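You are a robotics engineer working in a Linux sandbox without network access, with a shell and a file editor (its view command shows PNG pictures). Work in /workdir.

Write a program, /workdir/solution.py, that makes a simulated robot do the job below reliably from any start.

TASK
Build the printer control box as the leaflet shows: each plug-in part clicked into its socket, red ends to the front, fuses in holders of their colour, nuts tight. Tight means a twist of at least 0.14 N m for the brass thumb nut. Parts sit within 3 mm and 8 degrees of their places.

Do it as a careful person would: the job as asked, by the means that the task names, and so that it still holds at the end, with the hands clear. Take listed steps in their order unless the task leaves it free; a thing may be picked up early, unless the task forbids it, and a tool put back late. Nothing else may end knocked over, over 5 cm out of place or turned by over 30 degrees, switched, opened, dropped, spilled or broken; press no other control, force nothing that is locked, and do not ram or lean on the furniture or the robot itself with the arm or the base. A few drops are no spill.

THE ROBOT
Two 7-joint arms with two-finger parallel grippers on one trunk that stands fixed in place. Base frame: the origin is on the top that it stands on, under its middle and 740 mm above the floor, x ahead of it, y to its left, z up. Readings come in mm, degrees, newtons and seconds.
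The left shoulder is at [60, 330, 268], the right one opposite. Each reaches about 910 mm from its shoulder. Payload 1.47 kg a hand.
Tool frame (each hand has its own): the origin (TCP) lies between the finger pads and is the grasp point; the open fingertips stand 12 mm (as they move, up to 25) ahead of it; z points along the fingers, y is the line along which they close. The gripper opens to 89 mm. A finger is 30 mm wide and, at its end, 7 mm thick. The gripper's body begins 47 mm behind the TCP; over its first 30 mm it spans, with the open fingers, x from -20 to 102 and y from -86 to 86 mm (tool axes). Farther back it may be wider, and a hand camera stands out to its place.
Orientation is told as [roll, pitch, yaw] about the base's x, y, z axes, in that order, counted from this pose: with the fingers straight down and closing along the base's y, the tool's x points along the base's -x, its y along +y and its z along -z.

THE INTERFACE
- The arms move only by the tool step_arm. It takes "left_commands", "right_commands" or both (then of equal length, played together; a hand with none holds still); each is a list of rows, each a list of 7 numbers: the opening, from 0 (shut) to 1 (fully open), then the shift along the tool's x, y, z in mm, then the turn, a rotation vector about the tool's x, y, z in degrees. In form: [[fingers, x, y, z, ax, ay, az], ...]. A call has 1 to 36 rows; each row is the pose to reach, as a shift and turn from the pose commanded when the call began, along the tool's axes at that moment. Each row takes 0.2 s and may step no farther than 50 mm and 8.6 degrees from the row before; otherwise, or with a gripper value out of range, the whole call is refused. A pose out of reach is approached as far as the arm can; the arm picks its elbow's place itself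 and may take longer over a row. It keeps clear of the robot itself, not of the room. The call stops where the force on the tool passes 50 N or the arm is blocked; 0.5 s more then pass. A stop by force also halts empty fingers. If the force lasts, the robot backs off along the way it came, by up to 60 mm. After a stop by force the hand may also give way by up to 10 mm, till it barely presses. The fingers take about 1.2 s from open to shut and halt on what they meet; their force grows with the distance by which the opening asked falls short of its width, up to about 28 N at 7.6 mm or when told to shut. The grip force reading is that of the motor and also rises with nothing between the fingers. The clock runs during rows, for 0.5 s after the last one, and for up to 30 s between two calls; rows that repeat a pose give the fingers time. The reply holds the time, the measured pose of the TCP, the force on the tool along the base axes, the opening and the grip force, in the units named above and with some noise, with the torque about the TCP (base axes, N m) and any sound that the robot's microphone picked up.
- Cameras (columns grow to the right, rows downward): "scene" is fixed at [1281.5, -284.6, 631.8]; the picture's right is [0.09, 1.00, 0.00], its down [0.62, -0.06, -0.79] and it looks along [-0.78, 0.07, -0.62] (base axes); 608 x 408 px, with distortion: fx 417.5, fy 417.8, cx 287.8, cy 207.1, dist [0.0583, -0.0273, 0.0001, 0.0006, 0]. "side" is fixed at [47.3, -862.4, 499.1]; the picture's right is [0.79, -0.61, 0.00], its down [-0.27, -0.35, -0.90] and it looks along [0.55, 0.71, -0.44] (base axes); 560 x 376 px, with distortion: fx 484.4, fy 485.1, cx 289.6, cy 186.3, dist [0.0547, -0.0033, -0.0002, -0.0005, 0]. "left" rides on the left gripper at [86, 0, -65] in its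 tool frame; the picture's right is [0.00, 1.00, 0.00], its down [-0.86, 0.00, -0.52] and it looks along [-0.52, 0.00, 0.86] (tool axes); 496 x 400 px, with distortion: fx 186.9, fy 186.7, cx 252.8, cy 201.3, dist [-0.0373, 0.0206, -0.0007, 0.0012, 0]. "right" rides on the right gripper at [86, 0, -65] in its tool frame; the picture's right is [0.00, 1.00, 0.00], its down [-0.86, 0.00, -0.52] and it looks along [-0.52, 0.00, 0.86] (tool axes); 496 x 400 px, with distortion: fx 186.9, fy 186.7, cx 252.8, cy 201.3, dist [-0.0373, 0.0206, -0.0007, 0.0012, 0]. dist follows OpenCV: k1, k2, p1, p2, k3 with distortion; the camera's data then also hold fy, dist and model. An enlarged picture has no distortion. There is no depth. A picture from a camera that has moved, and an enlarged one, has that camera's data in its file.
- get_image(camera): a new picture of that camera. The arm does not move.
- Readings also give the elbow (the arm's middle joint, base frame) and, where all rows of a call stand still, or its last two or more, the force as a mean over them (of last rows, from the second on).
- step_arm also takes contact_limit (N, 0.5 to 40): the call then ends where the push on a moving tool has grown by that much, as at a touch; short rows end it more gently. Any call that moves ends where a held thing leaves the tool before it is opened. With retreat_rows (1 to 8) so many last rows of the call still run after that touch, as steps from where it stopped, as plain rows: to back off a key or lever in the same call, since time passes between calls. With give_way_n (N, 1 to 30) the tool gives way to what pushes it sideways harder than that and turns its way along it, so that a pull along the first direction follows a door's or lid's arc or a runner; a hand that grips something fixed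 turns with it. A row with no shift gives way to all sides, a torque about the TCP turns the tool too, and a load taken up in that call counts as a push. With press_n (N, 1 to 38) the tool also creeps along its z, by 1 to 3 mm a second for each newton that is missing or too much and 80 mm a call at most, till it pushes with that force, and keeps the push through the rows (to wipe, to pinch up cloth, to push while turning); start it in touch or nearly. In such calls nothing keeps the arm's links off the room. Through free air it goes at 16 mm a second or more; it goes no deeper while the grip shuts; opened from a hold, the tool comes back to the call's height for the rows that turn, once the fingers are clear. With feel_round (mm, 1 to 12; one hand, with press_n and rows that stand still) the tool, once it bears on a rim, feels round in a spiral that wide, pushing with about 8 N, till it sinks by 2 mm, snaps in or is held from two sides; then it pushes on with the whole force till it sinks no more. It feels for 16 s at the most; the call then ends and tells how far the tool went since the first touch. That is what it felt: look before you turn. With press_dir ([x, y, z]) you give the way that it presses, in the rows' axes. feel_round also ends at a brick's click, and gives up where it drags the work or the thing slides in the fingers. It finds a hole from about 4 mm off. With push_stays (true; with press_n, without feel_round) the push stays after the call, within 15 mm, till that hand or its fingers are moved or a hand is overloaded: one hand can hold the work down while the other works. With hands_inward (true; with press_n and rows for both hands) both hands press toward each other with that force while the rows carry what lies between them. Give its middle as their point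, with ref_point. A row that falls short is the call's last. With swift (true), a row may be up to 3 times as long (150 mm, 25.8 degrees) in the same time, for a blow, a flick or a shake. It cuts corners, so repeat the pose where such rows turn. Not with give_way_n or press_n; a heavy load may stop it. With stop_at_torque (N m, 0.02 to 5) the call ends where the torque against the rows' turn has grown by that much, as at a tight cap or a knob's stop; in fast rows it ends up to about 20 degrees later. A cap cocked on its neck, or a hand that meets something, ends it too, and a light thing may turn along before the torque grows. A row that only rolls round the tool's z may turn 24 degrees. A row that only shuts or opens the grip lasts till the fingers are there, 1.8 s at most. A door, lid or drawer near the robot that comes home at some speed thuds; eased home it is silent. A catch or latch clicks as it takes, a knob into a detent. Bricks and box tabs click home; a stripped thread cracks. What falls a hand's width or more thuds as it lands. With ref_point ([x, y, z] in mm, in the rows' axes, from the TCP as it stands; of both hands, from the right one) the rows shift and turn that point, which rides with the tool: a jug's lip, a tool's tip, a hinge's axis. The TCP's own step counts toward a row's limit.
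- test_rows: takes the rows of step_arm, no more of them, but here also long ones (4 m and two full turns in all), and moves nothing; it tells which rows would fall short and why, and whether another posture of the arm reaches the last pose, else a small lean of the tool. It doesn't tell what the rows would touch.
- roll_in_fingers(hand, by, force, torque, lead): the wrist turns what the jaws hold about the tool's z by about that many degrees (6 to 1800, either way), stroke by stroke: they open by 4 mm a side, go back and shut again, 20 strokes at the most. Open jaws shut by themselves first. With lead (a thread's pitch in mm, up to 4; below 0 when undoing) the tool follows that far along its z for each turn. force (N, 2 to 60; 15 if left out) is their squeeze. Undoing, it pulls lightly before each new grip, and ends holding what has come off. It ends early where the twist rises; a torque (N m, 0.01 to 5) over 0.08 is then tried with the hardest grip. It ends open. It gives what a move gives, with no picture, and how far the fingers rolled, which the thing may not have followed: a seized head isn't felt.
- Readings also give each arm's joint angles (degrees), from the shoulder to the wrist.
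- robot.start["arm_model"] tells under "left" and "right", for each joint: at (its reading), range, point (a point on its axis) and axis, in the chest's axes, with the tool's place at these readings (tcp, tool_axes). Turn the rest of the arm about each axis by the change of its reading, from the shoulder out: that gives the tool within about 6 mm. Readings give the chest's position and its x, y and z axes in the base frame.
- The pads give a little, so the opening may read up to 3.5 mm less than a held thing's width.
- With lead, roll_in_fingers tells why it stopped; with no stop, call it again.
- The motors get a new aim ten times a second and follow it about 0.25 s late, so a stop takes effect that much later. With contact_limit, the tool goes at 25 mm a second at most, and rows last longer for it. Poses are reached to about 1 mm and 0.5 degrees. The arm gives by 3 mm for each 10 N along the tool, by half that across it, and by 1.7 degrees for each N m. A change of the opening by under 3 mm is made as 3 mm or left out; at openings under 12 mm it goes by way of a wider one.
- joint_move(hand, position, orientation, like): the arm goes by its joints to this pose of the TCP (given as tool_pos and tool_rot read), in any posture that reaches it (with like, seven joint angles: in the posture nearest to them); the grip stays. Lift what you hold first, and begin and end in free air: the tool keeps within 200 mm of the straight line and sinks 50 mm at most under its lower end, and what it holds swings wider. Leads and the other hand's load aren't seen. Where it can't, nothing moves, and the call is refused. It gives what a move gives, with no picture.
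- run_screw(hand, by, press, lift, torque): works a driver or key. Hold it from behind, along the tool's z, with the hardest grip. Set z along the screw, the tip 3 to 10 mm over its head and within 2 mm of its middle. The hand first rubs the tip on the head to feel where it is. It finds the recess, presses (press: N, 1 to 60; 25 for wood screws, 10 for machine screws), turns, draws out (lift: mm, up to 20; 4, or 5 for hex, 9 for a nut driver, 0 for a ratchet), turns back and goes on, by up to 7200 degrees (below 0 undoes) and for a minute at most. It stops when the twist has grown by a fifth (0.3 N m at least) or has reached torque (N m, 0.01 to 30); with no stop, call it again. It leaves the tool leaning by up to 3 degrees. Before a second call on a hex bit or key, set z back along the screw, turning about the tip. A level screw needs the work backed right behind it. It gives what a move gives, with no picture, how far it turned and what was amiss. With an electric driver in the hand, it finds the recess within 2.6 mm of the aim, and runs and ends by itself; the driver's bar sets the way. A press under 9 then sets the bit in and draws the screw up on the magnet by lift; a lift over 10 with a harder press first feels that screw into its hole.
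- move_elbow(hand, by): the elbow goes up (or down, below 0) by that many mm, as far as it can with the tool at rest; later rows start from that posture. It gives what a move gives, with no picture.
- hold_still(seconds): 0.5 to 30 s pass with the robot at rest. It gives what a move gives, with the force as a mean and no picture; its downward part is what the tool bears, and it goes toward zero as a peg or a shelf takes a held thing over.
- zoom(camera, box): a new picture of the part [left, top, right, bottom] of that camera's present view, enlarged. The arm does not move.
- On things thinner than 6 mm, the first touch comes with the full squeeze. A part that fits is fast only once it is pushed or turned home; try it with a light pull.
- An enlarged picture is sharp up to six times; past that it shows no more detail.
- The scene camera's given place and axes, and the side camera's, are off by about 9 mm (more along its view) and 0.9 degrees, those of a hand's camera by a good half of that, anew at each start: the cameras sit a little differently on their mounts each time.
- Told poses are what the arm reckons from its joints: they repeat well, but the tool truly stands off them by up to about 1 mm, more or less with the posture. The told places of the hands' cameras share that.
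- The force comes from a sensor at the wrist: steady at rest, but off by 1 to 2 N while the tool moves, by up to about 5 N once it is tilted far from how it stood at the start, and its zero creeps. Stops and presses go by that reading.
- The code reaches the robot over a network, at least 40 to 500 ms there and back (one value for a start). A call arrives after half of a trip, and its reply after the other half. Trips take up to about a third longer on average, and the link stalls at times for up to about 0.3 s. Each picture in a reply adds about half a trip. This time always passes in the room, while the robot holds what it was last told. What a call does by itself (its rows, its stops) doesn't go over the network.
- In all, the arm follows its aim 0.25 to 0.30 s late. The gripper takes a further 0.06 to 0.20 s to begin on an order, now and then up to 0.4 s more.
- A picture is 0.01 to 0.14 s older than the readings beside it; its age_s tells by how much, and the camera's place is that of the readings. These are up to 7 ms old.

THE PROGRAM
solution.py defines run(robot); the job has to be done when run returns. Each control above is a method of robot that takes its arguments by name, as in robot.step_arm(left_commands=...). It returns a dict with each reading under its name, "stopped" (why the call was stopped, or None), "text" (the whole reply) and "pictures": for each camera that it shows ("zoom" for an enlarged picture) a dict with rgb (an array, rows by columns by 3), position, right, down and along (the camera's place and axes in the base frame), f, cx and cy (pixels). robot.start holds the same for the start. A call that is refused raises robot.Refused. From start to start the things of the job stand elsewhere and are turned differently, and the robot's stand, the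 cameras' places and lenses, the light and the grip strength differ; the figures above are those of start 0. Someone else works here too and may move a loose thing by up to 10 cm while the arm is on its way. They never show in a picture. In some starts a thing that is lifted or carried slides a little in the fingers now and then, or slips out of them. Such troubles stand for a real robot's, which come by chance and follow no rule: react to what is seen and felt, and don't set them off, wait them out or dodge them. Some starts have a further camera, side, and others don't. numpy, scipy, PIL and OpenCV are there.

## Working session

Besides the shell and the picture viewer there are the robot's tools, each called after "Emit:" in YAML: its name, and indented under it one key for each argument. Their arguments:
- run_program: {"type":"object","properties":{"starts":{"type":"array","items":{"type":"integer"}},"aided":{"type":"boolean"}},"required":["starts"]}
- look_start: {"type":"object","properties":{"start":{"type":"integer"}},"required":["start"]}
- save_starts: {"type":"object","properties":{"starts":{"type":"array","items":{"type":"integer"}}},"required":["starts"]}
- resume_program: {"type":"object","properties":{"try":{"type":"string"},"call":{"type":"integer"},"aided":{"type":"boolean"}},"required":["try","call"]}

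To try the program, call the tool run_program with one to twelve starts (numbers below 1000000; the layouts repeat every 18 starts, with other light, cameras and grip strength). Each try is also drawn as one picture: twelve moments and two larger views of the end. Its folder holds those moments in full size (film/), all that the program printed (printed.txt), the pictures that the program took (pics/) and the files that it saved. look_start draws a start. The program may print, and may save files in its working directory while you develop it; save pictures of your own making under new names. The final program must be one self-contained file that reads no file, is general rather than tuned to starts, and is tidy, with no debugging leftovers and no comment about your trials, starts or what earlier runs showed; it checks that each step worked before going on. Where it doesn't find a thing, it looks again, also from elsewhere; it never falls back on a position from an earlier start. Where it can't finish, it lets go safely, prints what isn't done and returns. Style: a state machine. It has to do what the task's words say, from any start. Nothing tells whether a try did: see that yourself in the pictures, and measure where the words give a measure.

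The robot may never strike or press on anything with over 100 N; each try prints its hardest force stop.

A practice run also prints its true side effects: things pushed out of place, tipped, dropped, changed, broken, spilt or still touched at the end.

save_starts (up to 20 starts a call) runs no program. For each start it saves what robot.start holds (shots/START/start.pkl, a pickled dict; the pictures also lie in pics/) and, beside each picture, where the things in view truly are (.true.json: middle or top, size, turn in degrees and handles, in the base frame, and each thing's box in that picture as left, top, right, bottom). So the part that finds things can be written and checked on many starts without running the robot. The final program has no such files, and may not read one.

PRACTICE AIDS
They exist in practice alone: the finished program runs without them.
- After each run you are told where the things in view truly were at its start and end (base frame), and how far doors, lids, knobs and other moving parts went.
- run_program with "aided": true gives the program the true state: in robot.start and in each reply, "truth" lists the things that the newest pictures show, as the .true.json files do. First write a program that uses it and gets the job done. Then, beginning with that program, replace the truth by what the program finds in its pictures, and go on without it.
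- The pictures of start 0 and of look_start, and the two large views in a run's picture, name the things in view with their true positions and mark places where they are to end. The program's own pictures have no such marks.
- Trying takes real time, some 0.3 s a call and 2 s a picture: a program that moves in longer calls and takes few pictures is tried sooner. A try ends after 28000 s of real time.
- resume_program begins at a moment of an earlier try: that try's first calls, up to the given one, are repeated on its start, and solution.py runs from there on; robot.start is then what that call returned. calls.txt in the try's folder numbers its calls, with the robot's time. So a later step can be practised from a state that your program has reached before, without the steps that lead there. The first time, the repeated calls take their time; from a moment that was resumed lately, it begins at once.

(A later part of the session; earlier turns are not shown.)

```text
setback there is no clear way [ 873. -331.  106.] 330 [  14.   63.  -20.   57.  -10.   31. -134.]
setback there is no clear way [ 872. -334.  106.] 345 [   9.   58.  -13.   66.   -5.   21. -156.]
setback there is no clear way [ 857. -355.  110.] 30 [-35.  65.  46.  76.  -0.  12. 125.]
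setback there is no clear way [ 863. -315.  110.] 315 [  30.   69.  -43.   60.  -13.   33. -104.]
setback there is no clear way [ 857. -321.  110.] 330 [  34.   65.  -45.   76.    1.   10. -127.]
setback there is no clear way [ 854. -347.  110.] 15 [-25.  58.  31.  83.  -8.  -4. 154.]
setback there is no clear way [ 853. -338.  110.] 0 [ -1.  53.   3.  85.  10. -10. 169.]
setback there is no clear way [ 854. -329.  110.] 345 [  23.   57.  -29.   83.    7.   -4. -156.]
blue relay [ 886. -338.    9.] no view
setback there is no clear way [ 901. -194.  118.] 30 [  4.  79.  13.  24.   6.  43. 149.]
setback there is no clear way [ 899. -186.  118.] 0 [  13.   70.   -7.   41.   -3.   32. -165.]
setback there is no clear way [ 890. -210.  121.] 45 [-14.  72.  39.  50.   9.  29. 117.]
setback there is no clear way [ 885. -203.  121.] 30 [-13.  66.  34.  66.  -1.   9. 141.]
setback there is no clear way [ 881. -195.  121.] 15 [  2.  60.  11.  70.  -1.  -1. 169.]
wifi module [ 914. -186.   20.] no view
setback there is no clear way [ 901. -194.  118.] 30 [  4.  79.  13.  24.   6.  43. 149.]
setback there is no clear way [ 899. -186.  118.] 0 [  13.   70.   -7.   41.   -3.   32. -165.]
setback there is no clear way [ 890. -210.  121.] 45 [-14.  72.  39.  50.   9.  29. 117.]
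setback there is no clear way [ 885. -203.  121.] 30 [-13.  66.  34.  66.  -1.   9. 141.]
setback there is no clear way [ 881. -195.  121.] 15 [  2.  60.  11.  70.  -1.  -1. 169.]
wifi module [ 914. -186.   20.] no view
setback there is no clear way [ 901. -194.  118.] 30 [  4.  79.  13.  24.   6.  43. 149.]
setback there is no clear way [ 899. -186.  118.] 0 [  13.   70.   -7.   41.   -3.   32. -165.]
setback there is no clear way [ 890. -210.  121.] 45 [-14.  72.  39.  50.   9.  29. 117.]
setback there is no clear way [ 885. -203.  121.] 30 [-13.  66.  34.  66.  -1.   9. 141.]
setback there is no clear way [ 881. -195.  121.] 15 [  2.  60.  11.  70.  -1.  -1. 169.]
wifi module [ 914. -186.   20.] no view
t 49.7 cpu 78.918436026

start 112: the program ran to its end; ended at 61 s after 52 calls; force stops 0; side effects: none; picture: runs/009_start112/film.png
truly, at the start (base frame, mm): green mainboard middle [349.0, -110.0, 30.0], turned -5.0 degrees; cable grommet middle [518.0, -80.0, 22.0], turned 123.0 degrees; cable grommet middle [552.0, -347.0, 22.0], turned 175.0 degrees; control box lid middle [850.0, -104.0, 32.0], turned -101.0 degrees; stepper driver middle [265.0, -303.0, 18.0], turned -54.0 degrees; stepper driver middle [239.0, -251.0, 18.0], turned -110.0 degrees; stepper driver middle [245.0, -361.0, 6.0], turned 156.0 degrees; stepper driver middle [420.0, -293.0, 18.0], turned -154.0 degrees; stepper driver middle [376.0, -254.0, 18.0], turned -122.0 degrees; terminal block middle [164.0, -232.0, 5.0], turned 163.0 degrees; terminal block middle [341.0, -280.0, 21.0], turned -5.0 degrees; terminal block middle [466.0, -304.0, 17.0], turned 49.0 degrees; red fuse middle [675.0, -306.0, 21.0], turned -5.0 degrees; yellow fuse middle [725.0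, -310.0, 21.0], turned -5.0 degrees; wifi module middle [900.0, -255.0, 19.0], turned -80.0 degrees; blue relay middle [850.0, -243.0, 18.0], turned -35.0 degrees
truly, at the end (base frame, mm): green mainboard middle [349.0, -110.0, 30.0], turned -5.0 degrees; cable grommet middle [518.0, -80.0, 22.0], turned 123.0 degrees; cable grommet middle [552.0, -347.0, 22.0], turned 175.0 degrees; control box lid middle [850.0, -104.0, 32.0], turned -101.0 degrees; stepper driver middle [265.0, -303.0, 18.0], turned -54.0 degrees; stepper driver middle [239.0, -251.0, 18.0], turned -110.0 degrees; stepper driver middle [245.0, -361.0, 6.0], turned 156.0 degrees; stepper driver middle [420.0, -293.0, 18.0], turned -154.0 degrees; stepper driver middle [376.0, -254.0, 18.0], turned -122.0 degrees; terminal block middle [164.0, -232.0, 5.0], turned 163.0 degrees; terminal block middle [341.0, -280.0, 21.0], turned -5.0 degrees; terminal block middle [466.0, -304.0, 17.0], turned 49.0 degrees; red fuse middle [675.0, -306.0, 21.0], turned -5.0 degrees; yellow fuse middle [725.0, -310.0, 21.0], turned -5.0 degrees; wifi module middle [900.0, -255.0, 19.0], turned -80.0 degrees; blue relay middle [850.0, -243.0, 18.0], turned -35.0 degrees
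ck there is no clear way [ 817. -243.  119.] 0 [  19.   47.  -14.   95.    3.  -13. -169.]
blue relay [ 850. -243.   18.] no view
setback there is no clear way [ 887. -263.  117.] 30 [ -6.  66.  17.  50.   8.  33. 141.]
setback there is no clear way [ 885. -259.  117.] 15 [ -0.  61.   8.  58.   3.  24. 163.]
setback there is no clear way [ 887. -247.  117.] 330 [  17.   73.  -20.   34.  -10.   46. -129.]
setback there is no clear way [ 885. -251.  117.] 345 [  15.   64.  -15.   54.   -7.   29. -148.]
setback there is no clear way [ 876. -279.  120.] 45 [-23.  69.  42.  58.  11.  29. 111.]
setback there is no clear way [ 871. -272.  120.] 30 [-24.  64.  40.  73.  -1.   9. 134.]
setback there is no clear way [ 867. -264.  120.] 15 [-10.  57.  20.  79.  -4.  -4. 162.]
setback there is no clear way [ 866. -255.  120.] 0 [  13.   55.  -11.   80.    0.   -6. -169.]
wifi module [ 900. -255.   19.] no view
setback there is no clear way [ 887. -263.  117.] 30 [ -6.  66.  17.  50.   8.  33. 141.]
setback there is no clear way [ 885. -259.  117.] 15 [ -0.  61.   8.  58.   3.  24. 163.]
setback there is no clear way [ 887. -247.  117.] 330 [  17.   73.  -20.   34.  -10.   46. -129.]
setback there is no clear way [ 885. -251.  117.] 345 [  15.   64.  -15.   54.   -7.   29. -148.]
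setback there is no clear way [ 876. -279.  120.] 45 [-23.  69.  42.  58.  11.  29. 111.]
setback there is no clear way [ 871. -272.  120.] 30 [-24.  64.  40.  73.  -1.   9. 134.]
setback there is no clear way [ 867. -264.  120.] 15 [-10.  57.  20.  79.  -4.  -4. 162.]
setback there is no clear way [ 866. -255.  120.] 0 [  13.   55.  -11.   80.    0.   -6. -169.]
wifi module [ 900. -255.   19.] no view
setback there is no clear way [ 887. -263.  117.] 30 [ -6.  66.  17.  50.   8.  33. 141.]
setback there is no clear way [ 885. -259.  117.] 15 [ -0.  61.   8.  58.   3.  24. 163.]
setback there is no clear way [ 887. -247.  117.] 330 [  17.   73.  -20.   34.  -10.   46. -129.]
setback there is no clear way [ 885. -251.  117.] 345 [  15.   64.  -15.   54.   -7.   29. -148.]
setback there is no clear way [ 876. -279.  120.] 45 [-23.  69.  42.  58.  11.  29. 111.]
setback there is no clear way [ 871. -272.  120.] 30 [-24.  64.  40.  73.  -1.   9. 134.]
setback there is no clear way [ 867. -264.  120.] 15 [-10.  57.  20.  79.  -4.  -4. 162.]
setback there is no clear way [ 866. -255.  120.] 0 [  13.   55.  -11.   80.    0.   -6. -169.]
wifi module [ 900. -255.   19.] no view
t 60.5 cpu 75.150703795

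start 113: the program ran to its end; ended at 65 s after 57 calls; force stops 0; side effects: none; picture: runs/009_start113/film.png
truly, at the start (base frame, mm): green mainboard middle [713.0, 66.0, 26.0], turned 177.0 degrees; cable grommet middle [453.0, 25.0, 18.0], turned 126.0 degrees; cable grommet middle [435.0, 298.0, 18.0], turned -156.0 degrees; control box lid middle [263.0, 91.0, 29.0], turned 177.0 degrees; stepper driver middle [856.0, 234.0, 15.0], turned 101.0 degrees; stepper driver middle [745.0, 278.0, 15.0], turned 16.0 degrees; stepper driver middle [878.0, 156.0, 15.0], turned -31.0 degrees; stepper driver middle [629.0, 204.0, 15.0], turned -177.0 degrees; stepper driver middle [678.0, 207.0, 15.0], turned 53.0 degrees; terminal block middle [841.0, 145.0, 13.0], turned 90.0 degrees; terminal block middle [639.0, 303.0, 13.0], turned -51.0 degrees; terminal block middle [669.0, 239.0, 18.0], turned 177.0 degrees; red fuse middle [383.0, 254.0, 17.0], turned 177.0 degrees; yellow fuse middle [333.0, 257.0, 17.0], turned 177.0 degrees; wifi module middle [185.0, 230.0, 16.0], turned -99.0 degrees; blue relay middle [249.0, 226.0, 15.0], turned -90.0 degrees
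truly, at the end (base frame, mm): green mainboard middle [713.0, 66.0, 26.0], turned 177.0 degrees; cable grommet middle [453.0, 25.0, 18.0], turned 126.0 degrees; cable grommet middle [435.0, 298.0, 18.0], turned -156.0 degrees; control box lid middle [263.0, 91.0, 29.0], turned 177.0 degrees; stepper driver middle [856.0, 234.0, 15.0], turned 101.0 degrees; stepper driver middle [745.0, 278.0, 15.0], turned 16.0 degrees; stepper driver middle [878.0, 156.0, 15.0], turned -31.0 degrees; stepper driver middle [629.0, 204.0, 15.0], turned -177.0 degrees; stepper driver middle [678.0, 207.0, 15.0], turned 53.0 degrees; terminal block middle [841.0, 145.0, 13.0], turned 90.0 degrees; terminal block middle [639.0, 303.0, 13.0], turned -51.0 degrees; terminal block middle [669.0, 239.0, 18.0], turned 177.0 degrees; red fuse middle [383.0, 254.0, 17.0], turned 177.0 degrees; yellow fuse middle [333.0, 257.0, 17.0], turned 177.0 degrees; wifi module middle [185.0, 230.0, 16.0], turned -99.0 degrees; blue relay middle [249.0, 226.0, 15.0], turned -90.0 degrees
ere is no clear way [863. 156. 112.] 0 [  19.   60.  -10.   61.   -4.   23. -160.]
setback there is no clear way [849. 139. 116.] 30 [  41.   69.  -42.   58.  -12.   31. -108.]
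setback there is no clear way [846. 147. 116.] 15 [  43.   64.  -43.   74.    1.   10. -131.]
setback there is no clear way [845. 156. 116.] 0 [  31.   57.  -24.   81.    5.   -4. -159.]
stepper driver [878. 156.  15.] no view
setback there is no clear way [865. 163. 112.] 330 [  2.  61.  14.  59.   6.  26. 150.]
setback there is no clear way [868. 166. 112.] 315 [ -1.  68.  20.  46.  11.  39. 130.]
setback there is no clear way [855. 179. 116.] 315 [-20.  66.  45.  70.   4.  17. 120.]
setback there is no clear way [849. 173. 116.] 330 [-14.  60.  34.  79.  -6.   1. 148.]
setback there is no clear way [864. 152. 112.] 15 [  25.   64.  -18.   53.   -9.   33. -138.]
setback there is no clear way [861. 185. 116.] 300 [-14.  73.  39.  47.  16.  43. 102.]
setback there is no clear way [846. 165. 116.] 345 [  7.  54.   7.  82.   5.  -7. 169.]
setback there is no clear way [863. 156. 112.] 0 [  19.   60.  -10.   61.   -4.   23. -160.]
setback there is no clear way [849. 139. 116.] 30 [  41.   69.  -42.   58.  -12.   31. -108.]
setback there is no clear way [846. 147. 116.] 15 [  43.   64.  -43.   74.    1.   10. -131.]
setback there is no clear way [845. 156. 116.] 0 [  31.   57.  -24.   81.    5.   -4. -159.]
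stepper driver [878. 156.  15.] no view
setback there is no clear way [865. 163. 112.] 330 [  2.  61.  14.  59.   6.  26. 150.]
setback there is no clear way [868. 166. 112.] 315 [ -1.  68.  20.  46.  11.  39. 130.]
setback there is no clear way [855. 179. 116.] 315 [-20.  66.  45.  70.   4.  17. 120.]
setback there is no clear way [849. 173. 116.] 330 [-14.  60.  34.  79.  -6.   1. 148.]
setback there is no clear way [864. 152. 112.] 15 [  25.   64.  -18.   53.   -9.   33. -138.]
setback there is no clear way [861. 185. 116.] 300 [-14.  73.  39.  47.  16.  43. 102.]
setback there is no clear way [846. 165. 116.] 345 [  7.  54.   7.  82.   5.  -7. 169.]
setback there is no clear way [863. 156. 112.] 0 [  19.   60.  -10.   61.   -4.   23. -160.]
setback there is no clear way [849. 139. 116.] 30 [  41.   69.  -42.   58.  -12.   31. -108.]
setback there is no clear way [846. 147. 116.] 15 [  43.   64.  -43.   74.    1.   10. -131.]
setback there is no clear way [845. 156. 116.] 0 [  31.   57.  -24.   81.    5.   -4. -159.]
stepper driver [878. 156.  15.] no view
t 64.9 cpu 90.304579267

start 114: the program crashed; ended at 2 s after 1 calls; force stops 0; side effects: none; picture: runs/009_start114/film.png
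truly, at the start (base frame, mm): green mainboard middle [352.0, -162.0, 28.0], turned -12.0 degrees; cable grommet middle [483.0, -174.0, 20.0], turned -12.0 degrees; cable grommet middle [543.0, -221.0, 20.0], turned -49.0 degrees; control box lid middle [879.0, -217.0, 29.0], turned 59.0 degrees; stepper driver middle [226.0, -346.0, 16.0], turned 59.0 degrees; stepper driver middle [258.0, -165.0, 16.0], turned 174.0 degrees; stepper driver middle [300.0, -230.0, 16.0], turned -84.0 degrees; stepper driver middle [353.0, -284.0, 16.0], turned -55.0 degrees; stepper driver middle [428.0, -374.0, 16.0], turned -152.0 degrees; terminal block middle [233.0, -248.0, 15.0], turned -98.0 degrees; terminal block middle [344.0, -367.0, 15.0], turned 91.0 degrees; terminal block middle [493.0, -377.0, 15.0], turned -11.0 degrees; red fuse middle [650.0, -399.0, 19.0], turned -12.0 degrees; yellow fuse middle [704.0, -385.0, 11.0], turned 68.0 degrees; wifi module middle [718.0, -505.0, 4.0], turned 99.0 degrees; blue relay middle [856.0, -437.0, 16.0], turned 65.0 degrees
truly, at the end (base frame, mm): green mainboard middle [352.0, -162.0, 28.0], turned -12.0 degrees; cable grommet middle [483.0, -174.0, 20.0], turned -12.0 degrees; cable grommet middle [543.0, -221.0, 20.0], turned -49.0 degrees; control box lid middle [879.0, -217.0, 29.0], turned 59.0 degrees; stepper driver middle [226.0, -346.0, 16.0], turned 59.0 degrees; stepper driver middle [258.0, -165.0, 16.0], turned 174.0 degrees; stepper driver middle [300.0, -230.0, 16.0], turned -84.0 degrees; stepper driver middle [353.0, -284.0, 16.0], turned -55.0 degrees; stepper driver middle [428.0, -374.0, 16.0], turned -152.0 degrees; terminal block middle [233.0, -248.0, 15.0], turned -98.0 degrees; terminal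 block middle [344.0, -367.0, 15.0], turned 91.0 degrees; terminal block middle [493.0, -377.0, 15.0], turned -11.0 degrees; red fuse middle [650.0, -399.0, 19.0], turned -12.0 degrees; yellow fuse middle [704.0, -385.0, 11.0], turned 68.0 degrees; wifi module middle [718.0, -505.0, 4.0], turned 99.0 degrees; blue relay middle [856.0, -437.0, 16.0], turned 65.0 degrees
[  2.   4.   0. 122.   0.  54.  77.]
setback there is no clear way [ 518. -297.  171.] 330 [   4.    2.    0.  125.    0.   54. -146.]
setback there is no clear way [ 536. -311.  171.] 135 [  2.   5.   0. 121.   0.  54.  47.]
setback there is no clear way [ 517. -306.  171.] 15 [  3.   2.   0. 125.   0.  54. 168.]
setback there is no clear way [ 520. -295.  171.] 315 [   4.    2.    0.  124.    0.   54. -131.]
setback there is no clear way [ 528. -314.  171.] 90 [  2.   3.   0. 123.   0.  54.  92.]
setback there is no clear way [ 534. -312.  171.] 120 [  2.   4.   0. 121.   0.  54.  62.]
setback there is no clear way [ 517. -300.  171.] 345 [   4.    2.    0.  125.    0.   54. -161.]
setback there is no clear way [ 518. -308.  171.] 30 [  3.   2.   0. 125.   0.  54. 153.]
setback there is no clear way [ 525. -314.  171.] 75 [  2.   3.   0. 123.   0.  54. 107.]
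setback there is no clear way [ 531. -314.  171.] 105 [  2.   4.   0. 122.   0.  54.  77.]
setback there is no clear way [ 518. -297.  171.] 330 [   4.    2.    0.  125.    0.   54. -146.]
setback there is no clear way [ 520. -311.  171.] 45 [  2.   2.   0. 124.   0.  54. 137.]
setback there is no clear way [ 517. -306.  171.] 15 [  3.   2.   0. 125.   0.  54. 168.]
setback there is no clear way [ 528. -314.  171.] 90 [  2.   3.   0. 123.   0.  54.  92.]
setback there is no clear way [ 522. -312.  171.] 60 [  2.   2.   0. 124.   0.  54. 122.]
setback there is no clear way [ 517. -300.  171.] 345 [   4.    2.    0.  125.    0.   54. -161.]
setback there is no clear way [ 518. -308.  171.] 30 [  3.   2.   0. 125.   0.  54. 153.]
setback there is no clear way [ 525. -314.  171.] 75 [  2.   3.   0. 123.   0.  54. 107.]
setback there is no clear way [ 520. -311.  171.] 45 [  2.   2.   0. 124.   0.  54. 137.]
setback there is no clear way [ 522. -312.  171.] 60 [  2.   2.   0. 124.   0.  54. 122.]
Traceback (most recent call last):
  File "solution.py", line 908, in run
    stand_to_see(arm, apply(kit, (0, 0, 20)), away, obst, styles=((lean, tilt, 0), (25, 0, 30)), want=out + az)
    ~~~~~~~~~~~~^^^^^^^^^^^^^^^^^^^^^^^^^^^^^^^^^^^^^^^^^^^^^^^^^^^^^^^^^^^^^^^^^^^^^^^^^^^^^^^^^^^^^^^^^^^^^^^
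  File "solution.py", line 890, in stand_to_see
    raise Setback("no view")
<run_path>.Setback: no view

start 115: the program ran to its end; ended at 70 s after 59 calls; force stops 0; side effects: none; picture: runs/009_start115/film.png
truly, at the start (base frame, mm): green mainboard middle [340.0, -152.0, 27.0], turned -13.0 degrees; cable grommet middle [465.0, -149.0, 19.0], turned 178.0 degrees; cable grommet middle [586.0, -151.0, 19.0], turned -133.0 degrees; control box lid middle [854.0, -263.0, 29.0], turned -99.0 degrees; stepper driver middle [244.0, -380.0, 8.0], turned -104.0 degrees; stepper driver middle [129.0, -250.0, 6.0], turned 143.0 degrees; stepper driver middle [236.0, -170.0, 15.0], turned -42.0 degrees; stepper driver middle [365.0, -313.0, 15.0], turned -108.0 degrees; stepper driver middle [405.0, -266.0, 15.0], turned 78.0 degrees; terminal block middle [207.0, -299.0, 14.0], turned 178.0 degrees; terminal block middle [480.0, -416.0, 14.0], turned 170.0 degrees; terminal block middle [378.0, -345.0, 14.0], turned 163.0 degrees; red fuse middle [640.0, -416.0, 11.0], turned -170.0 degrees; yellow fuse middle [679.0, -408.0, 18.0], turned -13.0 degrees; wifi module middle [714.0, -498.0, 8.0], turned -65.0 degrees; blue relay middle [833.0, -492.0, 15.0], turned -56.0 degrees
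truly, at the end (base frame, mm): green mainboard middle [340.0, -152.0, 27.0], turned -13.0 degrees; cable grommet middle [465.0, -149.0, 19.0], turned 178.0 degrees; cable grommet middle [586.0, -151.0, 19.0], turned -133.0 degrees; control box lid middle [854.0, -263.0, 29.0], turned -99.0 degrees; stepper driver middle [244.0, -380.0, 8.0], turned -104.0 degrees; stepper driver middle [129.0, -250.0, 6.0], turned 143.0 degrees; stepper driver middle [236.0, -170.0, 15.0], turned -42.0 degrees; stepper driver middle [365.0, -313.0, 15.0], turned -108.0 degrees; stepper driver middle [405.0, -266.0, 15.0], turned 78.0 degrees; terminal block middle [207.0, -299.0, 14.0], turned 178.0 degrees; terminal block middle [480.0, -416.0, 14.0], turned 170.0 degrees; terminal block middle [378.0, -345.0, 14.0], turned 163.0 degrees; red fuse middle [640.0, -416.0, 11.0], turned -170.0 degrees; yellow fuse middle [679.0, -408.0, 18.0], turned -13.0 degrees; wifi module middle [714.0, -498.0, 8.0], turned -65.0 degrees; blue relay middle [833.0, -492.0, 15.0], turned -56.0 degrees
1.  148.] 15 [-20.  41.  25. 104.  -7. -12. 165.]
setback there is no clear way [ 806. -311.  148.] 45 [-40.  55.  49.  86.  16.  22. 105.]
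setback there is no clear way [ 795. -297.  148.] 30 [-40.  51.  49.  99.  -3.   1. 135.]
setback there is no clear way [ 820. -322.  148.] 60 [-30.  60.  36.  63.  25.  49.  91.]
setback there is no clear way [ 829. -249.  139.] 330 [  11.   66.   -6.   34.   -6.   66. -139.]
setback there is no clear way [ 826. -256.  139.] 345 [   9.   58.   -4.   49.   -4.   56. -156.]
setback there is no clear way [ 810. -251.  151.] 345 [  22.   43.  -19.   86.  -11.   19. -143.]
setback there is no clear way [ 808. -263.  151.] 0 [   9.   40.   -4.   90.   -5.   12. -169.]
setback there is no clear way [ 788. -245.  148.] 345 [  45.   48.  -43.  101.    8.   -5. -147.]
setback there is no clear way [ 786. -263.  148.] 0 [  18.   38.  -14.  105.   -0.  -14. -169.]
control box lid [ 854. -263.   29.] no view
setback there is no clear way [ 826. -270.  139.] 15 [  2.  56.   2.  53.   2.  54. 167.]
setback there is no clear way [ 829. -277.  139.] 30 [ -0.  60.   5.  46.   5.  59. 150.]
setback there is no clear way [ 810. -275.  151.] 15 [ -5.  41.  11.  89.   6.  14. 160.]
setback there is no clear way [ 814. -286.  151.] 30 [-15.  44.  22.  83.  13.  22. 135.]
setback there is no clear way [ 822. -295.  151.] 45 [-18.  50.  24.  72.  18.  37. 117.]
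setback there is no clear way [ 831. -303.  151.] 60 [-16.  61.  22.  49.  19.  58. 104.]
setback there is no clear way [ 788. -281.  148.] 15 [-20.  41.  25. 104.  -7. -12. 165.]
setback there is no clear way [ 806. -311.  148.] 45 [-40.  55.  49.  86.  16.  22. 105.]
setback there is no clear way [ 795. -297.  148.] 30 [-40.  51.  49.  99.  -3.   1. 135.]
setback there is no clear way [ 820. -322.  148.] 60 [-30.  60.  36.  63.  25.  49.  91.]
setback there is no clear way [ 829. -249.  139.] 330 [  11.   66.   -6.   34.   -6.   66. -139.]
setback there is no clear way [ 826. -256.  139.] 345 [   9.   58.   -4.   49.   -4.   56. -156.]
setback there is no clear way [ 810. -251.  151.] 345 [  22.   43.  -19.   86.  -11.   19. -143.]
setback there is no clear way [ 808. -263.  151.] 0 [   9.   40.   -4.   90.   -5.   12. -169.]
setback there is no clear way [ 788. -245.  148.] 345 [  45.   48.  -43.  101.    8.   -5. -147.]
setback there is no clear way [ 786. -263.  148.] 0 [  18.   38.  -14.  105.   -0.  -14. -169.]
control box lid [ 854. -263.   29.] no view
t 69.1 cpu 90.935369535

start 116: the program crashed; ended at 2 s after 1 calls; force stops 0; side effects: none; picture: runs/009_start116/film.png
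truly, at the start (base frame, mm): green mainboard middle [765.0, 229.0, 28.0], turned -167.0 degrees; cable grommet middle [599.0, 143.0, 20.0], turned -41.0 degrees; cable grommet middle [514.0, 382.0, 20.0], turned -78.0 degrees; control box lid middle [328.0, 125.0, 31.0], turned -167.0 degrees; stepper driver middle [806.0, 326.0, 17.0], turned 144.0 degrees; stepper driver middle [775.0, 494.0, 5.0], turned -123.0 degrees; stepper driver middle [763.0, 444.0, 17.0], turned -100.0 degrees; stepper driver middle [673.0, 305.0, 17.0], turned -57.0 degrees; stepper driver middle [703.0, 377.0, 17.0], turned 57.0 degrees; terminal block middle [919.0, 355.0, 4.0], turned -43.0 degrees; terminal block middle [700.0, 420.0, 16.0], turned -136.0 degrees; terminal block middle [656.0, 367.0, 16.0], turned 112.0 degrees; red fuse middle [395.0, 316.0, 19.0], turned -167.0 degrees; yellow fuse middle [347.0, 305.0, 19.0], turned -167.0 degrees; wifi module middle [236.0, 299.0, 18.0], turned 36.0 degrees; blue relay middle [147.0, 167.0, 5.0], turned 145.0 degrees
truly, at the end (base frame, mm): green mainboard middle [765.0, 229.0, 28.0], turned -167.0 degrees; cable grommet middle [599.0, 143.0, 20.0], turned -41.0 degrees; cable grommet middle [514.0, 382.0, 20.0], turned -78.0 degrees; control box lid middle [328.0, 125.0, 31.0], turned -167.0 degrees; stepper driver middle [806.0, 326.0, 17.0], turned 144.0 degrees; stepper driver middle [775.0, 494.0, 5.0], turned -123.0 degrees; stepper driver middle [763.0, 444.0, 17.0], turned -100.0 degrees; stepper driver middle [673.0, 305.0, 17.0], turned -57.0 degrees; stepper driver middle [703.0, 377.0, 17.0], turned 57.0 degrees; terminal block middle [919.0, 355.0, 4.0], turned -43.0 degrees; terminal block middle [700.0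, 420.0, 16.0], turned -136.0 degrees; terminal block middle [656.0, 367.0, 16.0], turned 112.0 degrees; red fuse middle [395.0, 316.0, 19.0], turned -167.0 degrees; yellow fuse middle [347.0, 305.0, 19.0], turned -167.0 degrees; wifi module middle [236.0, 299.0, 18.0], turned 36.0 degrees; blue relay middle [147.0, 167.0, 5.0], turned 145.0 degrees
e is no clear way [556. 281. 171.] 135 [  6.   9.   0. 116.  -0.  55. -39.]
setback there is no clear way [540. 297. 171.] 315 [  4.   6.   0. 120.  -0.  54. 139.]
setback there is no clear way [558. 283. 171.] 150 [  5.   9.   0. 116.  -0.  55. -25.]
setback there is no clear way [554. 279. 171.] 120 [  6.   8.   0. 116.  -0.  55. -54.]
setback there is no clear way [538. 294. 171.] 330 [  4.   5.   0. 120.  -0.  54. 154.]
setback there is no clear way [556. 281. 171.] 135 [  6.   9.   0. 116.  -0.  55. -39.]
setback there is no clear way [551. 278. 171.] 105 [  6.   8.   0. 117.  -0.  55. -69.]
setback there is no clear way [554. 279. 171.] 120 [  6.   8.   0. 116.  -0.  55. -54.]
setback there is no clear way [548. 278. 171.] 90 [  6.   7.   0. 118.  -0.  55. -84.]
setback there is no clear way [551. 278. 171.] 105 [  6.   8.   0. 117.  -0.  55. -69.]
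setback there is no clear way [545. 278. 171.] 75 [  6.   7.   0. 118.  -0.  55. -99.]
setback there is no clear way [537. 286. 171.] 15 [   5.    5.    0.  120.   -0.   54. -160.]
setback there is no clear way [548. 278. 171.] 90 [  6.   7.   0. 118.  -0.  55. -84.]
setback there is no clear way [542. 279. 171.] 60 [   6.    6.    0.  119.   -0.   55. -114.]
setback there is no clear way [538. 283. 171.] 30 [   6.    6.    0.  120.   -0.   54. -144.]
setback there is no clear way [545. 278. 171.] 75 [  6.   7.   0. 118.  -0.  55. -99.]
setback there is no clear way [540. 281. 171.] 45 [   6.    6.    0.  119.   -0.   55. -129.]
setback there is no clear way [537. 286. 171.] 15 [   5.    5.    0.  120.   -0.   54. -160.]
setback there is no clear way [542. 279. 171.] 60 [   6.    6.    0.  119.   -0.   55. -114.]
setback there is no clear way [538. 283. 171.] 30 [   6.    6.    0.  120.   -0.   54. -144.]
setback there is no clear way [540. 281. 171.] 45 [   6.    6.    0.  119.   -0.   55. -129.]
Traceback (most recent call last):
  File "solution.py", line 908, in run
    stand_to_see(arm, apply(kit, (0, 0, 20)), away, obst, styles=((lean, tilt, 0), (25, 0, 30)), want=out + az)
    ~~~~~~~~~~~~^^^^^^^^^^^^^^^^^^^^^^^^^^^^^^^^^^^^^^^^^^^^^^^^^^^^^^^^^^^^^^^^^^^^^^^^^^^^^^^^^^^^^^^^^^^^^^^
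  File "solution.py", line 890, in stand_to_see
    raise Setback("no view")
<run_path>.Setback: no view

start 117: the program ran to its end; ended at 43 s after 48 calls; force stops 0; side effects: none; picture: runs/009_start117/film.png
truly, at the start (base frame, mm): green mainboard middle [353.0, -97.0, 29.0], turned -4.0 degrees; cable grommet middle [496.0, -132.0, 21.0], turned 21.0 degrees; cable grommet middle [708.0, -148.0, 21.0], turned 13.0 degrees; control box lid middle [878.0, -68.0, 25.0], turned -5.0 degrees; stepper driver middle [217.0, -207.0, 17.0], turned 15.0 degrees; stepper driver middle [250.0, -147.0, 17.0], turned -16.0 degrees; stepper driver middle [251.0, -336.0, 5.0], turned 2.0 degrees; stepper driver middle [390.0, -230.0, 17.0], turned -68.0 degrees; stepper driver middle [427.0, -255.0, 17.0], turned 113.0 degrees; terminal block middle [187.0, -268.0, 16.0], turned -44.0 degrees; terminal block middle [381.0, -368.0, 4.0], turned -111.0 degrees; terminal block middle [439.0, -301.0, 16.0], turned -124.0 degrees; red fuse middle [679.0, -293.0, 20.0], turned -4.0 degrees; yellow fuse middle [729.0, -297.0, 20.0], turned -4.0 degrees; wifi module middle [835.0, -390.0, 7.0], turned 8.0 degrees; blue relay middle [873.0, -396.0, 5.0], turned 60.0 degrees
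truly, at the end (base frame, mm): green mainboard middle [353.0, -97.0, 29.0], turned -4.0 degrees; cable grommet middle [496.0, -132.0, 21.0], turned 21.0 degrees; cable grommet middle [708.0, -148.0, 21.0], turned 13.0 degrees; control box lid middle [878.0, -68.0, 25.0], turned -5.0 degrees; stepper driver middle [217.0, -207.0, 17.0], turned 15.0 degrees; stepper driver middle [250.0, -147.0, 17.0], turned -16.0 degrees; stepper driver middle [251.0, -336.0, 5.0], turned 2.0 degrees; stepper driver middle [390.0, -230.0, 17.0], turned -68.0 degrees; stepper driver middle [427.0, -255.0, 17.0], turned 113.0 degrees; terminal block middle [187.0, -268.0, 16.0], turned -44.0 degrees; terminal block middle [381.0, -368.0, 4.0], turned -111.0 degrees; terminal block middle [439.0, -301.0, 16.0], turned -124.0 degrees; red fuse middle [679.0, -293.0, 20.0], turned -4.0 degrees; yellow fuse middle [729.0, -297.0, 20.0], turned -4.0 degrees; wifi module middle [835.0, -390.0, 7.0], turned 8.0 degrees; blue relay middle [873.0, -396.0, 5.0], turned 60.0 degrees
  12.  34. 126.]
setback there is no clear way [ 859. -400.  102.] 15 [-18.  57.  17.  69.   7.  21. 147.]
setback there is no clear way [ 863. -406.  102.] 45 [-19.  75.  22.  31.  14.  56. 112.]
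setback there is no clear way [ 863. -386.  102.] 315 [  12.   65.  -23.   52.  -13.   40. -120.]
setback there is no clear way [ 858. -396.  102.] 0 [ -6.  55.   2.  72.   6.  15. 169.]
setback there is no clear way [ 860. -389.  102.] 330 [  10.   59.  -20.   66.   -9.   25. -138.]
setback there is no clear way [ 859. -392.  102.] 345 [   3.   55.  -10.   71.   -3.   17. -162.]
setback there is no clear way [ 844. -413.  106.] 30 [-41.  66.  48.  76.   2.  15. 118.]
setback there is no clear way [ 856. -367.  106.] 300 [ 21.  74. -37.  43. -19.  52. -95.]
setback there is no clear way [ 850. -373.  106.] 315 [  31.   67.  -47.   71.   -8.   23. -109.]
setback there is no clear way [ 841. -405.  106.] 15 [-35.  59.  37.  85.  -9.  -2. 148.]
setback there is no clear way [ 840. -396.  106.] 0 [-13.  52.  11.  88.   0. -11. 169.]
setback there is no clear way [ 844. -379.  106.] 330 [  30.   62.  -44.   83.    7.    4. -136.]
setback there is no clear way [ 841. -387.  106.] 345 [  14.   54.  -21.   88.    7.   -9. -164.]
blue relay [ 873. -396.    5.] no view
setback there is no clear way [ 846. -100.  147.] 45 [  4.  60.  18.  54.  10.  36. 137.]
setback there is no clear way [ 844. -127.  144.] 60 [-13.  66.  40.  57.  15.  36. 106.]
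setback there is no clear way [ 830. -116.  144.] 45 [-16.  60.  43.  77.   3.  12. 128.]
setback there is no clear way [ 819. -102.  144.] 30 [ -4.  52.  26.  85.  -3.  -3. 157.]
control box lid [878. -68.  25.] no view
setback there is no clear way [ 846. -100.  147.] 45 [  4.  60.  18.  54.  10.  36. 137.]
setback there is no clear way [ 844. -127.  144.] 60 [-13.  66.  40.  57.  15.  36. 106.]
setback there is no clear way [ 830. -116.  144.] 45 [-16.  60.  43.  77.   3.  12. 128.]
setback there is no clear way [ 819. -102.  144.] 30 [ -4.  52.  26.  85.  -3.  -3. 157.]
control box lid [878. -68.  25.] no view
setback there is no clear way [ 846. -100.  147.] 45 [  4.  60.  18.  54.  10.  36. 137.]
setback there is no clear way [ 844. -127.  144.] 60 [-13.  66.  40.  57.  15.  36. 106.]
setback there is no clear way [ 830. -116.  144.] 45 [-16.  60.  43.  77.   3.  12. 128.]
setback there is no clear way [ 819. -102.  144.] 30 [ -4.  52.  26.  85.  -3.  -3. 157.]
control box lid [878. -68.  25.] no view
t 42.8 cpu 90.892118306

start 120: the program ran to its end; ended at 212 s after 170 calls; force stops 0; side effects: none; picture: runs/009_start120/film.png
truly, at the start (base frame, mm): green mainboard middle [663.0, -38.0, 25.0], turned 170.0 degrees; cable grommet middle [435.0, 225.0, 17.0], turned 82.0 degrees; cable grommet middle [531.0, -65.0, 17.0], turned -29.0 degrees; control box lid middle [220.0, 41.0, 28.0], turned 170.0 degrees; stepper driver middle [770.0, -41.0, 14.0], turned 169.0 degrees; stepper driver middle [791.0, 196.0, 2.0], turned -70.0 degrees; stepper driver middle [873.0, 85.0, 2.0], turned 28.0 degrees; stepper driver middle [664.0, 63.0, 17.0], turned 170.0 degrees; stepper driver middle [511.0, 175.0, 14.0], turned -137.0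 degrees; terminal block middle [801.0, 136.0, 12.0], turned -34.0 degrees; terminal block middle [689.0, 168.0, 12.0], turned -100.0 degrees; terminal block middle [649.0, 108.0, 12.0], turned -145.0 degrees; red fuse middle [358.0, 189.0, 16.0], turned 170.0 degrees; yellow fuse middle [313.0, 222.0, 9.0], turned -132.0 degrees; wifi module middle [153.0, 308.0, 3.0], turned 2.0 degrees; blue relay middle [164.0, 234.0, 14.0], turned 86.0 degrees
truly, at the end (base frame, mm): green mainboard middle [663.0, -38.0, 25.0], turned 170.0 degrees; cable grommet middle [435.0, 225.0, 17.0], turned 82.0 degrees; cable grommet middle [531.0, -65.0, 17.0], turned -29.0 degrees; control box lid middle [220.0, 41.0, 28.0], turned 170.0 degrees; stepper driver middle [770.0, -41.0, 14.0], turned 169.0 degrees; stepper driver middle [791.0, 196.0, 2.0], turned -70.0 degrees; stepper driver middle [873.0, 85.0, 2.0], turned 28.0 degrees; stepper driver middle [664.0, 63.0, 17.0], turned 170.0 degrees; stepper driver middle [511.0, 175.0, 14.0], turned -137.0 degrees; terminal block middle [801.0, 136.0, 12.0], turned -34.0 degrees; terminal block middle [689.0, 168.0, 12.0], turned -100.0 degrees; terminal block middle [649.0, 108.0, 12.0], turned -145.0 degrees; red fuse middle [358.0, 189.0, 16.0], turned 170.0 degrees; yellow fuse middle [313.0, 222.0, 9.0], turned -132.0 degrees; wifi module middle [153.0, 308.0, 3.0], turned 2.0 degrees; blue relay middle [164.0, 234.0, 14.0], turned 86.0 degrees
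 clear way [310. 221.  71.] 30 [  24.  -21.    0.  168.    0.   34. -126.]
setback there is no clear way [310. 221.  71.] 15 [  23.  -21.    0.  168.    0.   34. -142.]
setback there is no clear way [314. 219.  71.] 105 [ 24. -20.   0. 167.   0.  33. -51.]
setback there is no clear way [310. 222.  71.] 0 [  23.  -21.    0.  168.    0.   34. -157.]
setback there is no clear way [314. 219.  71.] 120 [ 23. -20.   0. 167.   0.  33. -37.]
setback there is no clear way [315. 220.  71.] 135 [ 23. -20.   0. 167.   0.  33. -22.]
setback there is no clear way [312. 220.  89.] 60 [ 27. -23.   7. 166. -23.  41. -68.]
setback there is no clear way [316. 221.  71.] 150 [ 23. -20.   0. 167.   0.  33.  -7.]
setback there is no clear way [312. 221.  89.] 45 [ 24. -27.  11. 170. -22.  35. -83.]
setback there is no clear way [311. 221.  89.] 30 [  21.  -31.   13.  174.  -19.   30. -102.]
setback there is no clear way [313. 220.  89.] 75 [ 30. -19.   5. 162. -22.  46. -54.]
setback there is no clear way [316. 221.  71.] 165 [ 23. -20.   0. 167.   0.  33.   8.]
setback there is no clear way [316. 222.  71.] 180 [ 23. -20.   0. 167.   0.  33.  23.]
setback there is no clear way [316. 223.  71.] 195 [ 23. -20.   0. 167.   0.  33.  38.]
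setback there is no clear way [316. 223.  71.] 210 [ 23. -20.   0. 167.   0.  33.  53.]
setback there is no clear way [313. 225.  71.] 270 [ 23. -21.   0. 167.   0.  34. 113.]
setback there is no clear way [312. 225.  71.] 285 [ 23. -21.   0. 168.   0.  34. 128.]
setback there is no clear way [313. 224.  89.] 270 [ 23. -28. -11. 170.  22.  35.  85.]
setback there is no clear way [312. 225.  71.] 300 [ 23. -21.   0. 168.   0.  34. 143.]
setback there is no clear way [313. 224.  89.] 285 [ 26. -32. -13. 174.  19.  29. 103.]
setback there is no clear way [311. 224.  71.] 315 [ 23. -21.   0. 168.   0.  34. 158.]
setback there is no clear way [310. 222.  71.] 0 [  23.  -21.    0.  168.    0.   34. -157.]
setback there is no clear way [313. 236. 106.] 270 [  7. -25. -13. 168.  44.  50.  52.]
setback there is no clear way [314. 225.  71.] 255 [ 23. -21.   0. 167.   0.  34.  98.]
setback there is no clear way [313. 224.  89.] 255 [ 19. -23.  -8. 166.  23.  41.  69.]
setback there is no clear way [305. 254. 110.] 285 [ -8. -27. -15. 173.  58.  57.  41.]
setback there is no clear way [356. 189.  96.] 15 [  18.  -21.   12.  166.  -22.   23. -116.]
setback there is no clear way [856. 114. 103.] 300 [ -8.  75.  40.  47.  12.  37. 107.]
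t 211.8 cpu 6.033345415

start 121: the program ran to its end; ended at 222 s after 164 calls; force stops 0; side effects: none; picture: runs/009_start121/film.png
truly, at the start (base frame, mm): green mainboard middle [739.0, 124.0, 22.0], turned -177.0 degrees; cable grommet middle [557.0, 66.0, 14.0], turned -31.0 degrees; cable grommet middle [389.0, 96.0, 14.0], turned -153.0 degrees; control box lid middle [186.0, 82.0, 18.0], turned -77.0 degrees; stepper driver middle [731.0, 354.0, 10.0], turned 137.0 degrees; stepper driver middle [840.0, 328.0, 10.0], turned 63.0 degrees; stepper driver middle [809.0, 238.0, 10.0], turned -32.0 degrees; stepper driver middle [603.0, 310.0, 10.0], turned 155.0 degrees; stepper driver middle [645.0, 210.0, 10.0], turned 108.0 degrees; terminal block middle [862.0, 279.0, 9.0], turned 151.0 degrees; terminal block middle [653.0, 323.0, 9.0], turned -11.0 degrees; terminal block middle [711.0, 227.0, 9.0], turned 19.0 degrees; red fuse middle [389.0, 273.0, 13.0], turned -177.0 degrees; yellow fuse middle [339.0, 270.0, 13.0], turned -177.0 degrees; wifi module middle [261.0, 284.0, 12.0], turned -37.0 degrees; blue relay middle [205.0, 321.0, 10.0], turned -63.0 degrees
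truly, at the end (base frame, mm): green mainboard middle [739.0, 124.0, 22.0], turned -177.0 degrees; cable grommet middle [557.0, 66.0, 14.0], turned -31.0 degrees; cable grommet middle [389.0, 96.0, 14.0], turned -153.0 degrees; control box lid middle [186.0, 82.0, 18.0], turned -77.0 degrees; stepper driver middle [731.0, 354.0, 10.0], turned 137.0 degrees; stepper driver middle [840.0, 328.0, 10.0], turned 63.0 degrees; stepper driver middle [809.0, 238.0, 10.0], turned -32.0 degrees; stepper driver middle [603.0, 310.0, 10.0], turned 155.0 degrees; stepper driver middle [645.0, 210.0, 10.0], turned 108.0 degrees; terminal block middle [862.0, 279.0, 9.0], turned 151.0 degrees; terminal block middle [653.0, 323.0, 9.0], turned -11.0 degrees; terminal block middle [711.0, 227.0, 9.0], turned 19.0 degrees; red fuse middle [389.0, 273.0, 13.0], turned -177.0 degrees; yellow fuse middle [339.0, 270.0, 13.0], turned -177.0 degrees; wifi module middle [261.0, 284.0, 12.0], turned -37.0 degrees; blue relay middle [205.0, 321.0, 10.0], turned -63.0 degrees
 is no clear way [338. 267.  75.] 75 [ 13. -19.  -0. 165.  -0.  34. -92.]
setback there is no clear way [342. 271.  75.] 210 [ 12. -19.  -0. 165.  -0.  34.  42.]
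setback there is no clear way [338. 267.  75.] 60 [  13.  -19.   -0.  165.   -0.   34. -107.]
setback there is no clear way [341. 272.  75.] 225 [ 12. -19.  -0. 165.  -0.  34.  57.]
setback there is no clear way [337. 268.  75.] 45 [  13.  -20.   -0.  165.   -0.   34. -122.]
setback there is no clear way [342. 271.  75.] 195 [ 12. -19.  -0. 165.  -0.  34.  27.]
setback there is no clear way [342. 271.  75.] 210 [ 12. -19.  -0. 165.  -0.  34.  42.]
setback there is no clear way [341. 272.  75.] 225 [ 12. -19.  -0. 165.  -0.  34.  57.]
setback there is no clear way [338. 273.  75.] 285 [ 12. -20.  -0. 165.  -0.  34. 117.]
setback there is no clear way [338. 273.  75.] 300 [ 12. -20.  -0. 165.  -0.  34. 132.]
setback there is no clear way [339. 272.  93.] 285 [ 13. -27. -11. 169.  22.  34.  90.]
setback there is no clear way [337. 272.  75.] 315 [ 12. -20.  -0. 166.  -0.  34. 147.]
setback there is no clear way [336. 271.  75.] 330 [ 12. -20.  -0. 166.  -0.  34. 162.]
setback there is no clear way [338. 272.  93.] 300 [ 16. -31. -13. 173.  18.  28. 109.]
setback there is no clear way [336. 269.  75.] 15 [  12.  -20.   -0.  166.   -0.   34. -153.]
setback there is no clear way [335. 284. 110.] 285 [  0. -27. -16. 168.  45.  47.  57.]
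setback there is no clear way [336. 270.  75.] 0 [  12.  -20.   -0.  166.   -0.   34. -168.]
setback there is no clear way [339. 273.  75.] 270 [ 12. -19.  -0. 165.  -0.  34. 102.]
setback there is no clear way [339. 272.  93.] 270 [  9. -23.  -8. 165.  24.  40.  73.]
setback there is no clear way [391.  99.  77.] 240 [ 35.   3.  -0. 142.  -0.  35.  95.]
setback there is no clear way [391.  98.  77.] 225 [ 35.   3.  -0. 142.  -0.  35.  80.]
setback there is no clear way [390.  99.  77.] 255 [ 35.   3.  -0. 142.  -0.  35. 110.]
setback there is no clear way [389.  99.  77.] 270 [ 35.   2.  -0. 142.  -0.  35. 125.]
setback there is no clear way [391.  98.  95.] 225 [ 24.   4.   4. 136.  23.  48.  56.]
setback there is no clear way [635. 200. 107.] 45 [ 50.  28. -31. 113. -40.  34. -80.]
setback there is no clear way [635. 200. 107.] 45 [ 50.  28. -31. 113. -40.  34. -80.]
setback there is no clear way [852. 269. 106.] 45 [  21.   66.  -23.   48.  -15.   48. -111.]
setback there is no clear way [839. 256. 110.] 45 [ 38.  66. -43.  65. -16.  35. -99.]
t 221.2 cpu 7.222655099

start 125: the program ran to its end; ended at 216 s after 159 calls; force stops 0; side effects: none; picture: runs/009_start125/film.png
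truly, at the start (base frame, mm): green mainboard middle [747.0, 220.0, 28.0], turned -170.0 degrees; cable grommet middle [605.0, 214.0, 20.0], turned 114.0 degrees; cable grommet middle [444.0, 358.0, 20.0], turned 171.0 degrees; control box lid middle [253.0, 135.0, 31.0], turned 173.0 degrees; stepper driver middle [767.0, 484.0, 7.0], turned 134.0 degrees; stepper driver middle [818.0, 380.0, 17.0], turned -137.0 degrees; stepper driver middle [900.0, 278.0, 17.0], turned -23.0 degrees; stepper driver middle [661.0, 298.0, 17.0], turned 29.0 degrees; stepper driver middle [686.0, 355.0, 17.0], turned 108.0 degrees; terminal block middle [738.0, 478.0, 3.0], turned -32.0 degrees; terminal block middle [670.0, 438.0, 15.0], turned -39.0 degrees; terminal block middle [690.0, 401.0, 15.0], turned -155.0 degrees; red fuse middle [398.0, 311.0, 12.0], turned -156.0 degrees; yellow fuse middle [333.0, 316.0, 19.0], turned -170.0 degrees; wifi module middle [165.0, 294.0, 18.0], turned 71.0 degrees; blue relay middle [253.0, 310.0, 17.0], turned 160.0 degrees
truly, at the end (base frame, mm): green mainboard middle [747.0, 220.0, 28.0], turned -170.0 degrees; cable grommet middle [605.0, 214.0, 20.0], turned 114.0 degrees; cable grommet middle [444.0, 358.0, 20.0], turned 171.0 degrees; control box lid middle [253.0, 135.0, 31.0], turned 173.0 degrees; stepper driver middle [767.0, 484.0, 7.0], turned 134.0 degrees; stepper driver middle [818.0, 380.0, 17.0], turned -137.0 degrees; stepper driver middle [900.0, 278.0, 17.0], turned -23.0 degrees; stepper driver middle [661.0, 298.0, 17.0], turned 29.0 degrees; stepper driver middle [686.0, 355.0, 17.0], turned 108.0 degrees; terminal block middle [738.0, 478.0, 3.0], turned -32.0 degrees; terminal block middle [670.0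, 438.0, 15.0], turned -39.0 degrees; terminal block middle [690.0, 401.0, 15.0], turned -155.0 degrees; red fuse middle [398.0, 311.0, 12.0], turned -156.0 degrees; yellow fuse middle [333.0, 316.0, 19.0], turned -170.0 degrees; wifi module middle [165.0, 294.0, 18.0], turned 71.0 degrees; blue relay middle [253.0, 310.0, 17.0], turned 160.0 degrees
 way [332. 319.  81.] 285 [  2. -24.  -0. 167.  -0.  36. 107.]
setback there is no clear way [336. 315.  81.] 150 [  3. -23.  -0. 167.  -0.  36. -27.]
setback there is no clear way [335. 314.  81.] 135 [  3. -23.  -0. 167.  -0.  36. -42.]
setback there is no clear way [334. 313.  81.] 120 [  3. -23.  -0. 167.  -0.  36. -57.]
setback there is no clear way [332. 313.  81.] 60 [   3.  -24.   -0.  167.   -0.   36. -117.]
setback there is no clear way [331. 314.  81.] 45 [   3.  -24.   -0.  167.   -0.   36. -132.]
setback there is no clear way [332. 314.  99.] 60 [  4. -32.  11. 171. -20.  36. -91.]
setback there is no clear way [330. 315.  81.] 30 [   3.  -24.   -0.  167.   -0.   36. -147.]
setback there is no clear way [330. 315.  81.] 15 [   3.  -24.   -0.  168.   -0.   37. -162.]
setback there is no clear way [330. 317.  81.] 330 [  3. -24.  -0. 168.  -0.  37. 153.]
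setback there is no clear way [326. 304. 116.] 60 [ 17. -31.  15. 170. -42.  49. -59.]
setback there is no clear way [330. 317.  81.] 345 [  3. -24.  -0. 168.  -0.  37. 168.]
setback there is no clear way [332. 313.  81.] 75 [   4.  -24.   -0.  167.   -0.   36. -101.]
setback there is no clear way [333. 314.  99.] 75 [  7. -27.   8. 167. -22.  42. -74.]
setback there is no clear way [401. 310.  74.] 165 [  3.  -8.  -0. 154.  -0.  33. -12.]
setback there is no clear way [401. 311.  74.] 180 [  3.  -8.  -0. 154.  -0.  33.   3.]
setback there is no clear way [400. 311.  92.] 165 [  5.   2.  -0. 138.  -4.  58.  -8.]
setback there is no clear way [400. 311.  92.] 180 [  3.   2.   0. 137.   1.  59.   2.]
setback there is no clear way [388. 301. 109.] 45 [-14. -26.  35. 168. -50.  26. -71.]
setback there is no clear way [387. 317.  74.] 150 [  7. -15.  -6. 166.  13.  19. -41.]
setback there is no clear way [386. 314.  74.] 165 [  5. -16.  -3. 167.   6.  17. -18.]
setback there is no clear way [395. 312.  74.] 330 [  3.  -9.  -0. 156.  -0.  33. 153.]
setback there is no clear way [395. 312.  74.] 345 [  3.  -9.  -0. 156.  -0.  33. 168.]
setback there is no clear way [385. 311.  74.] 180 [  3. -16.   1. 168.  -2.  17.   5.]
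setback there is no clear way [388. 301. 109.] 45 [-14. -26.  35. 168. -50.  26. -71.]
setback there is no clear way [737. 203. 114.] 60 [  11.   53.   -0.   57.   -0.   70. -109.]
setback there is no clear way [733. 206. 114.] 45 [  10.   51.   -0.   60.    0.   69. -125.]
setback there is no clear way [877. 301. 118.] 315 [-25.  70.  42.  56.  12.  32. 109.]
t 215.4 cpu 10.42746315
```

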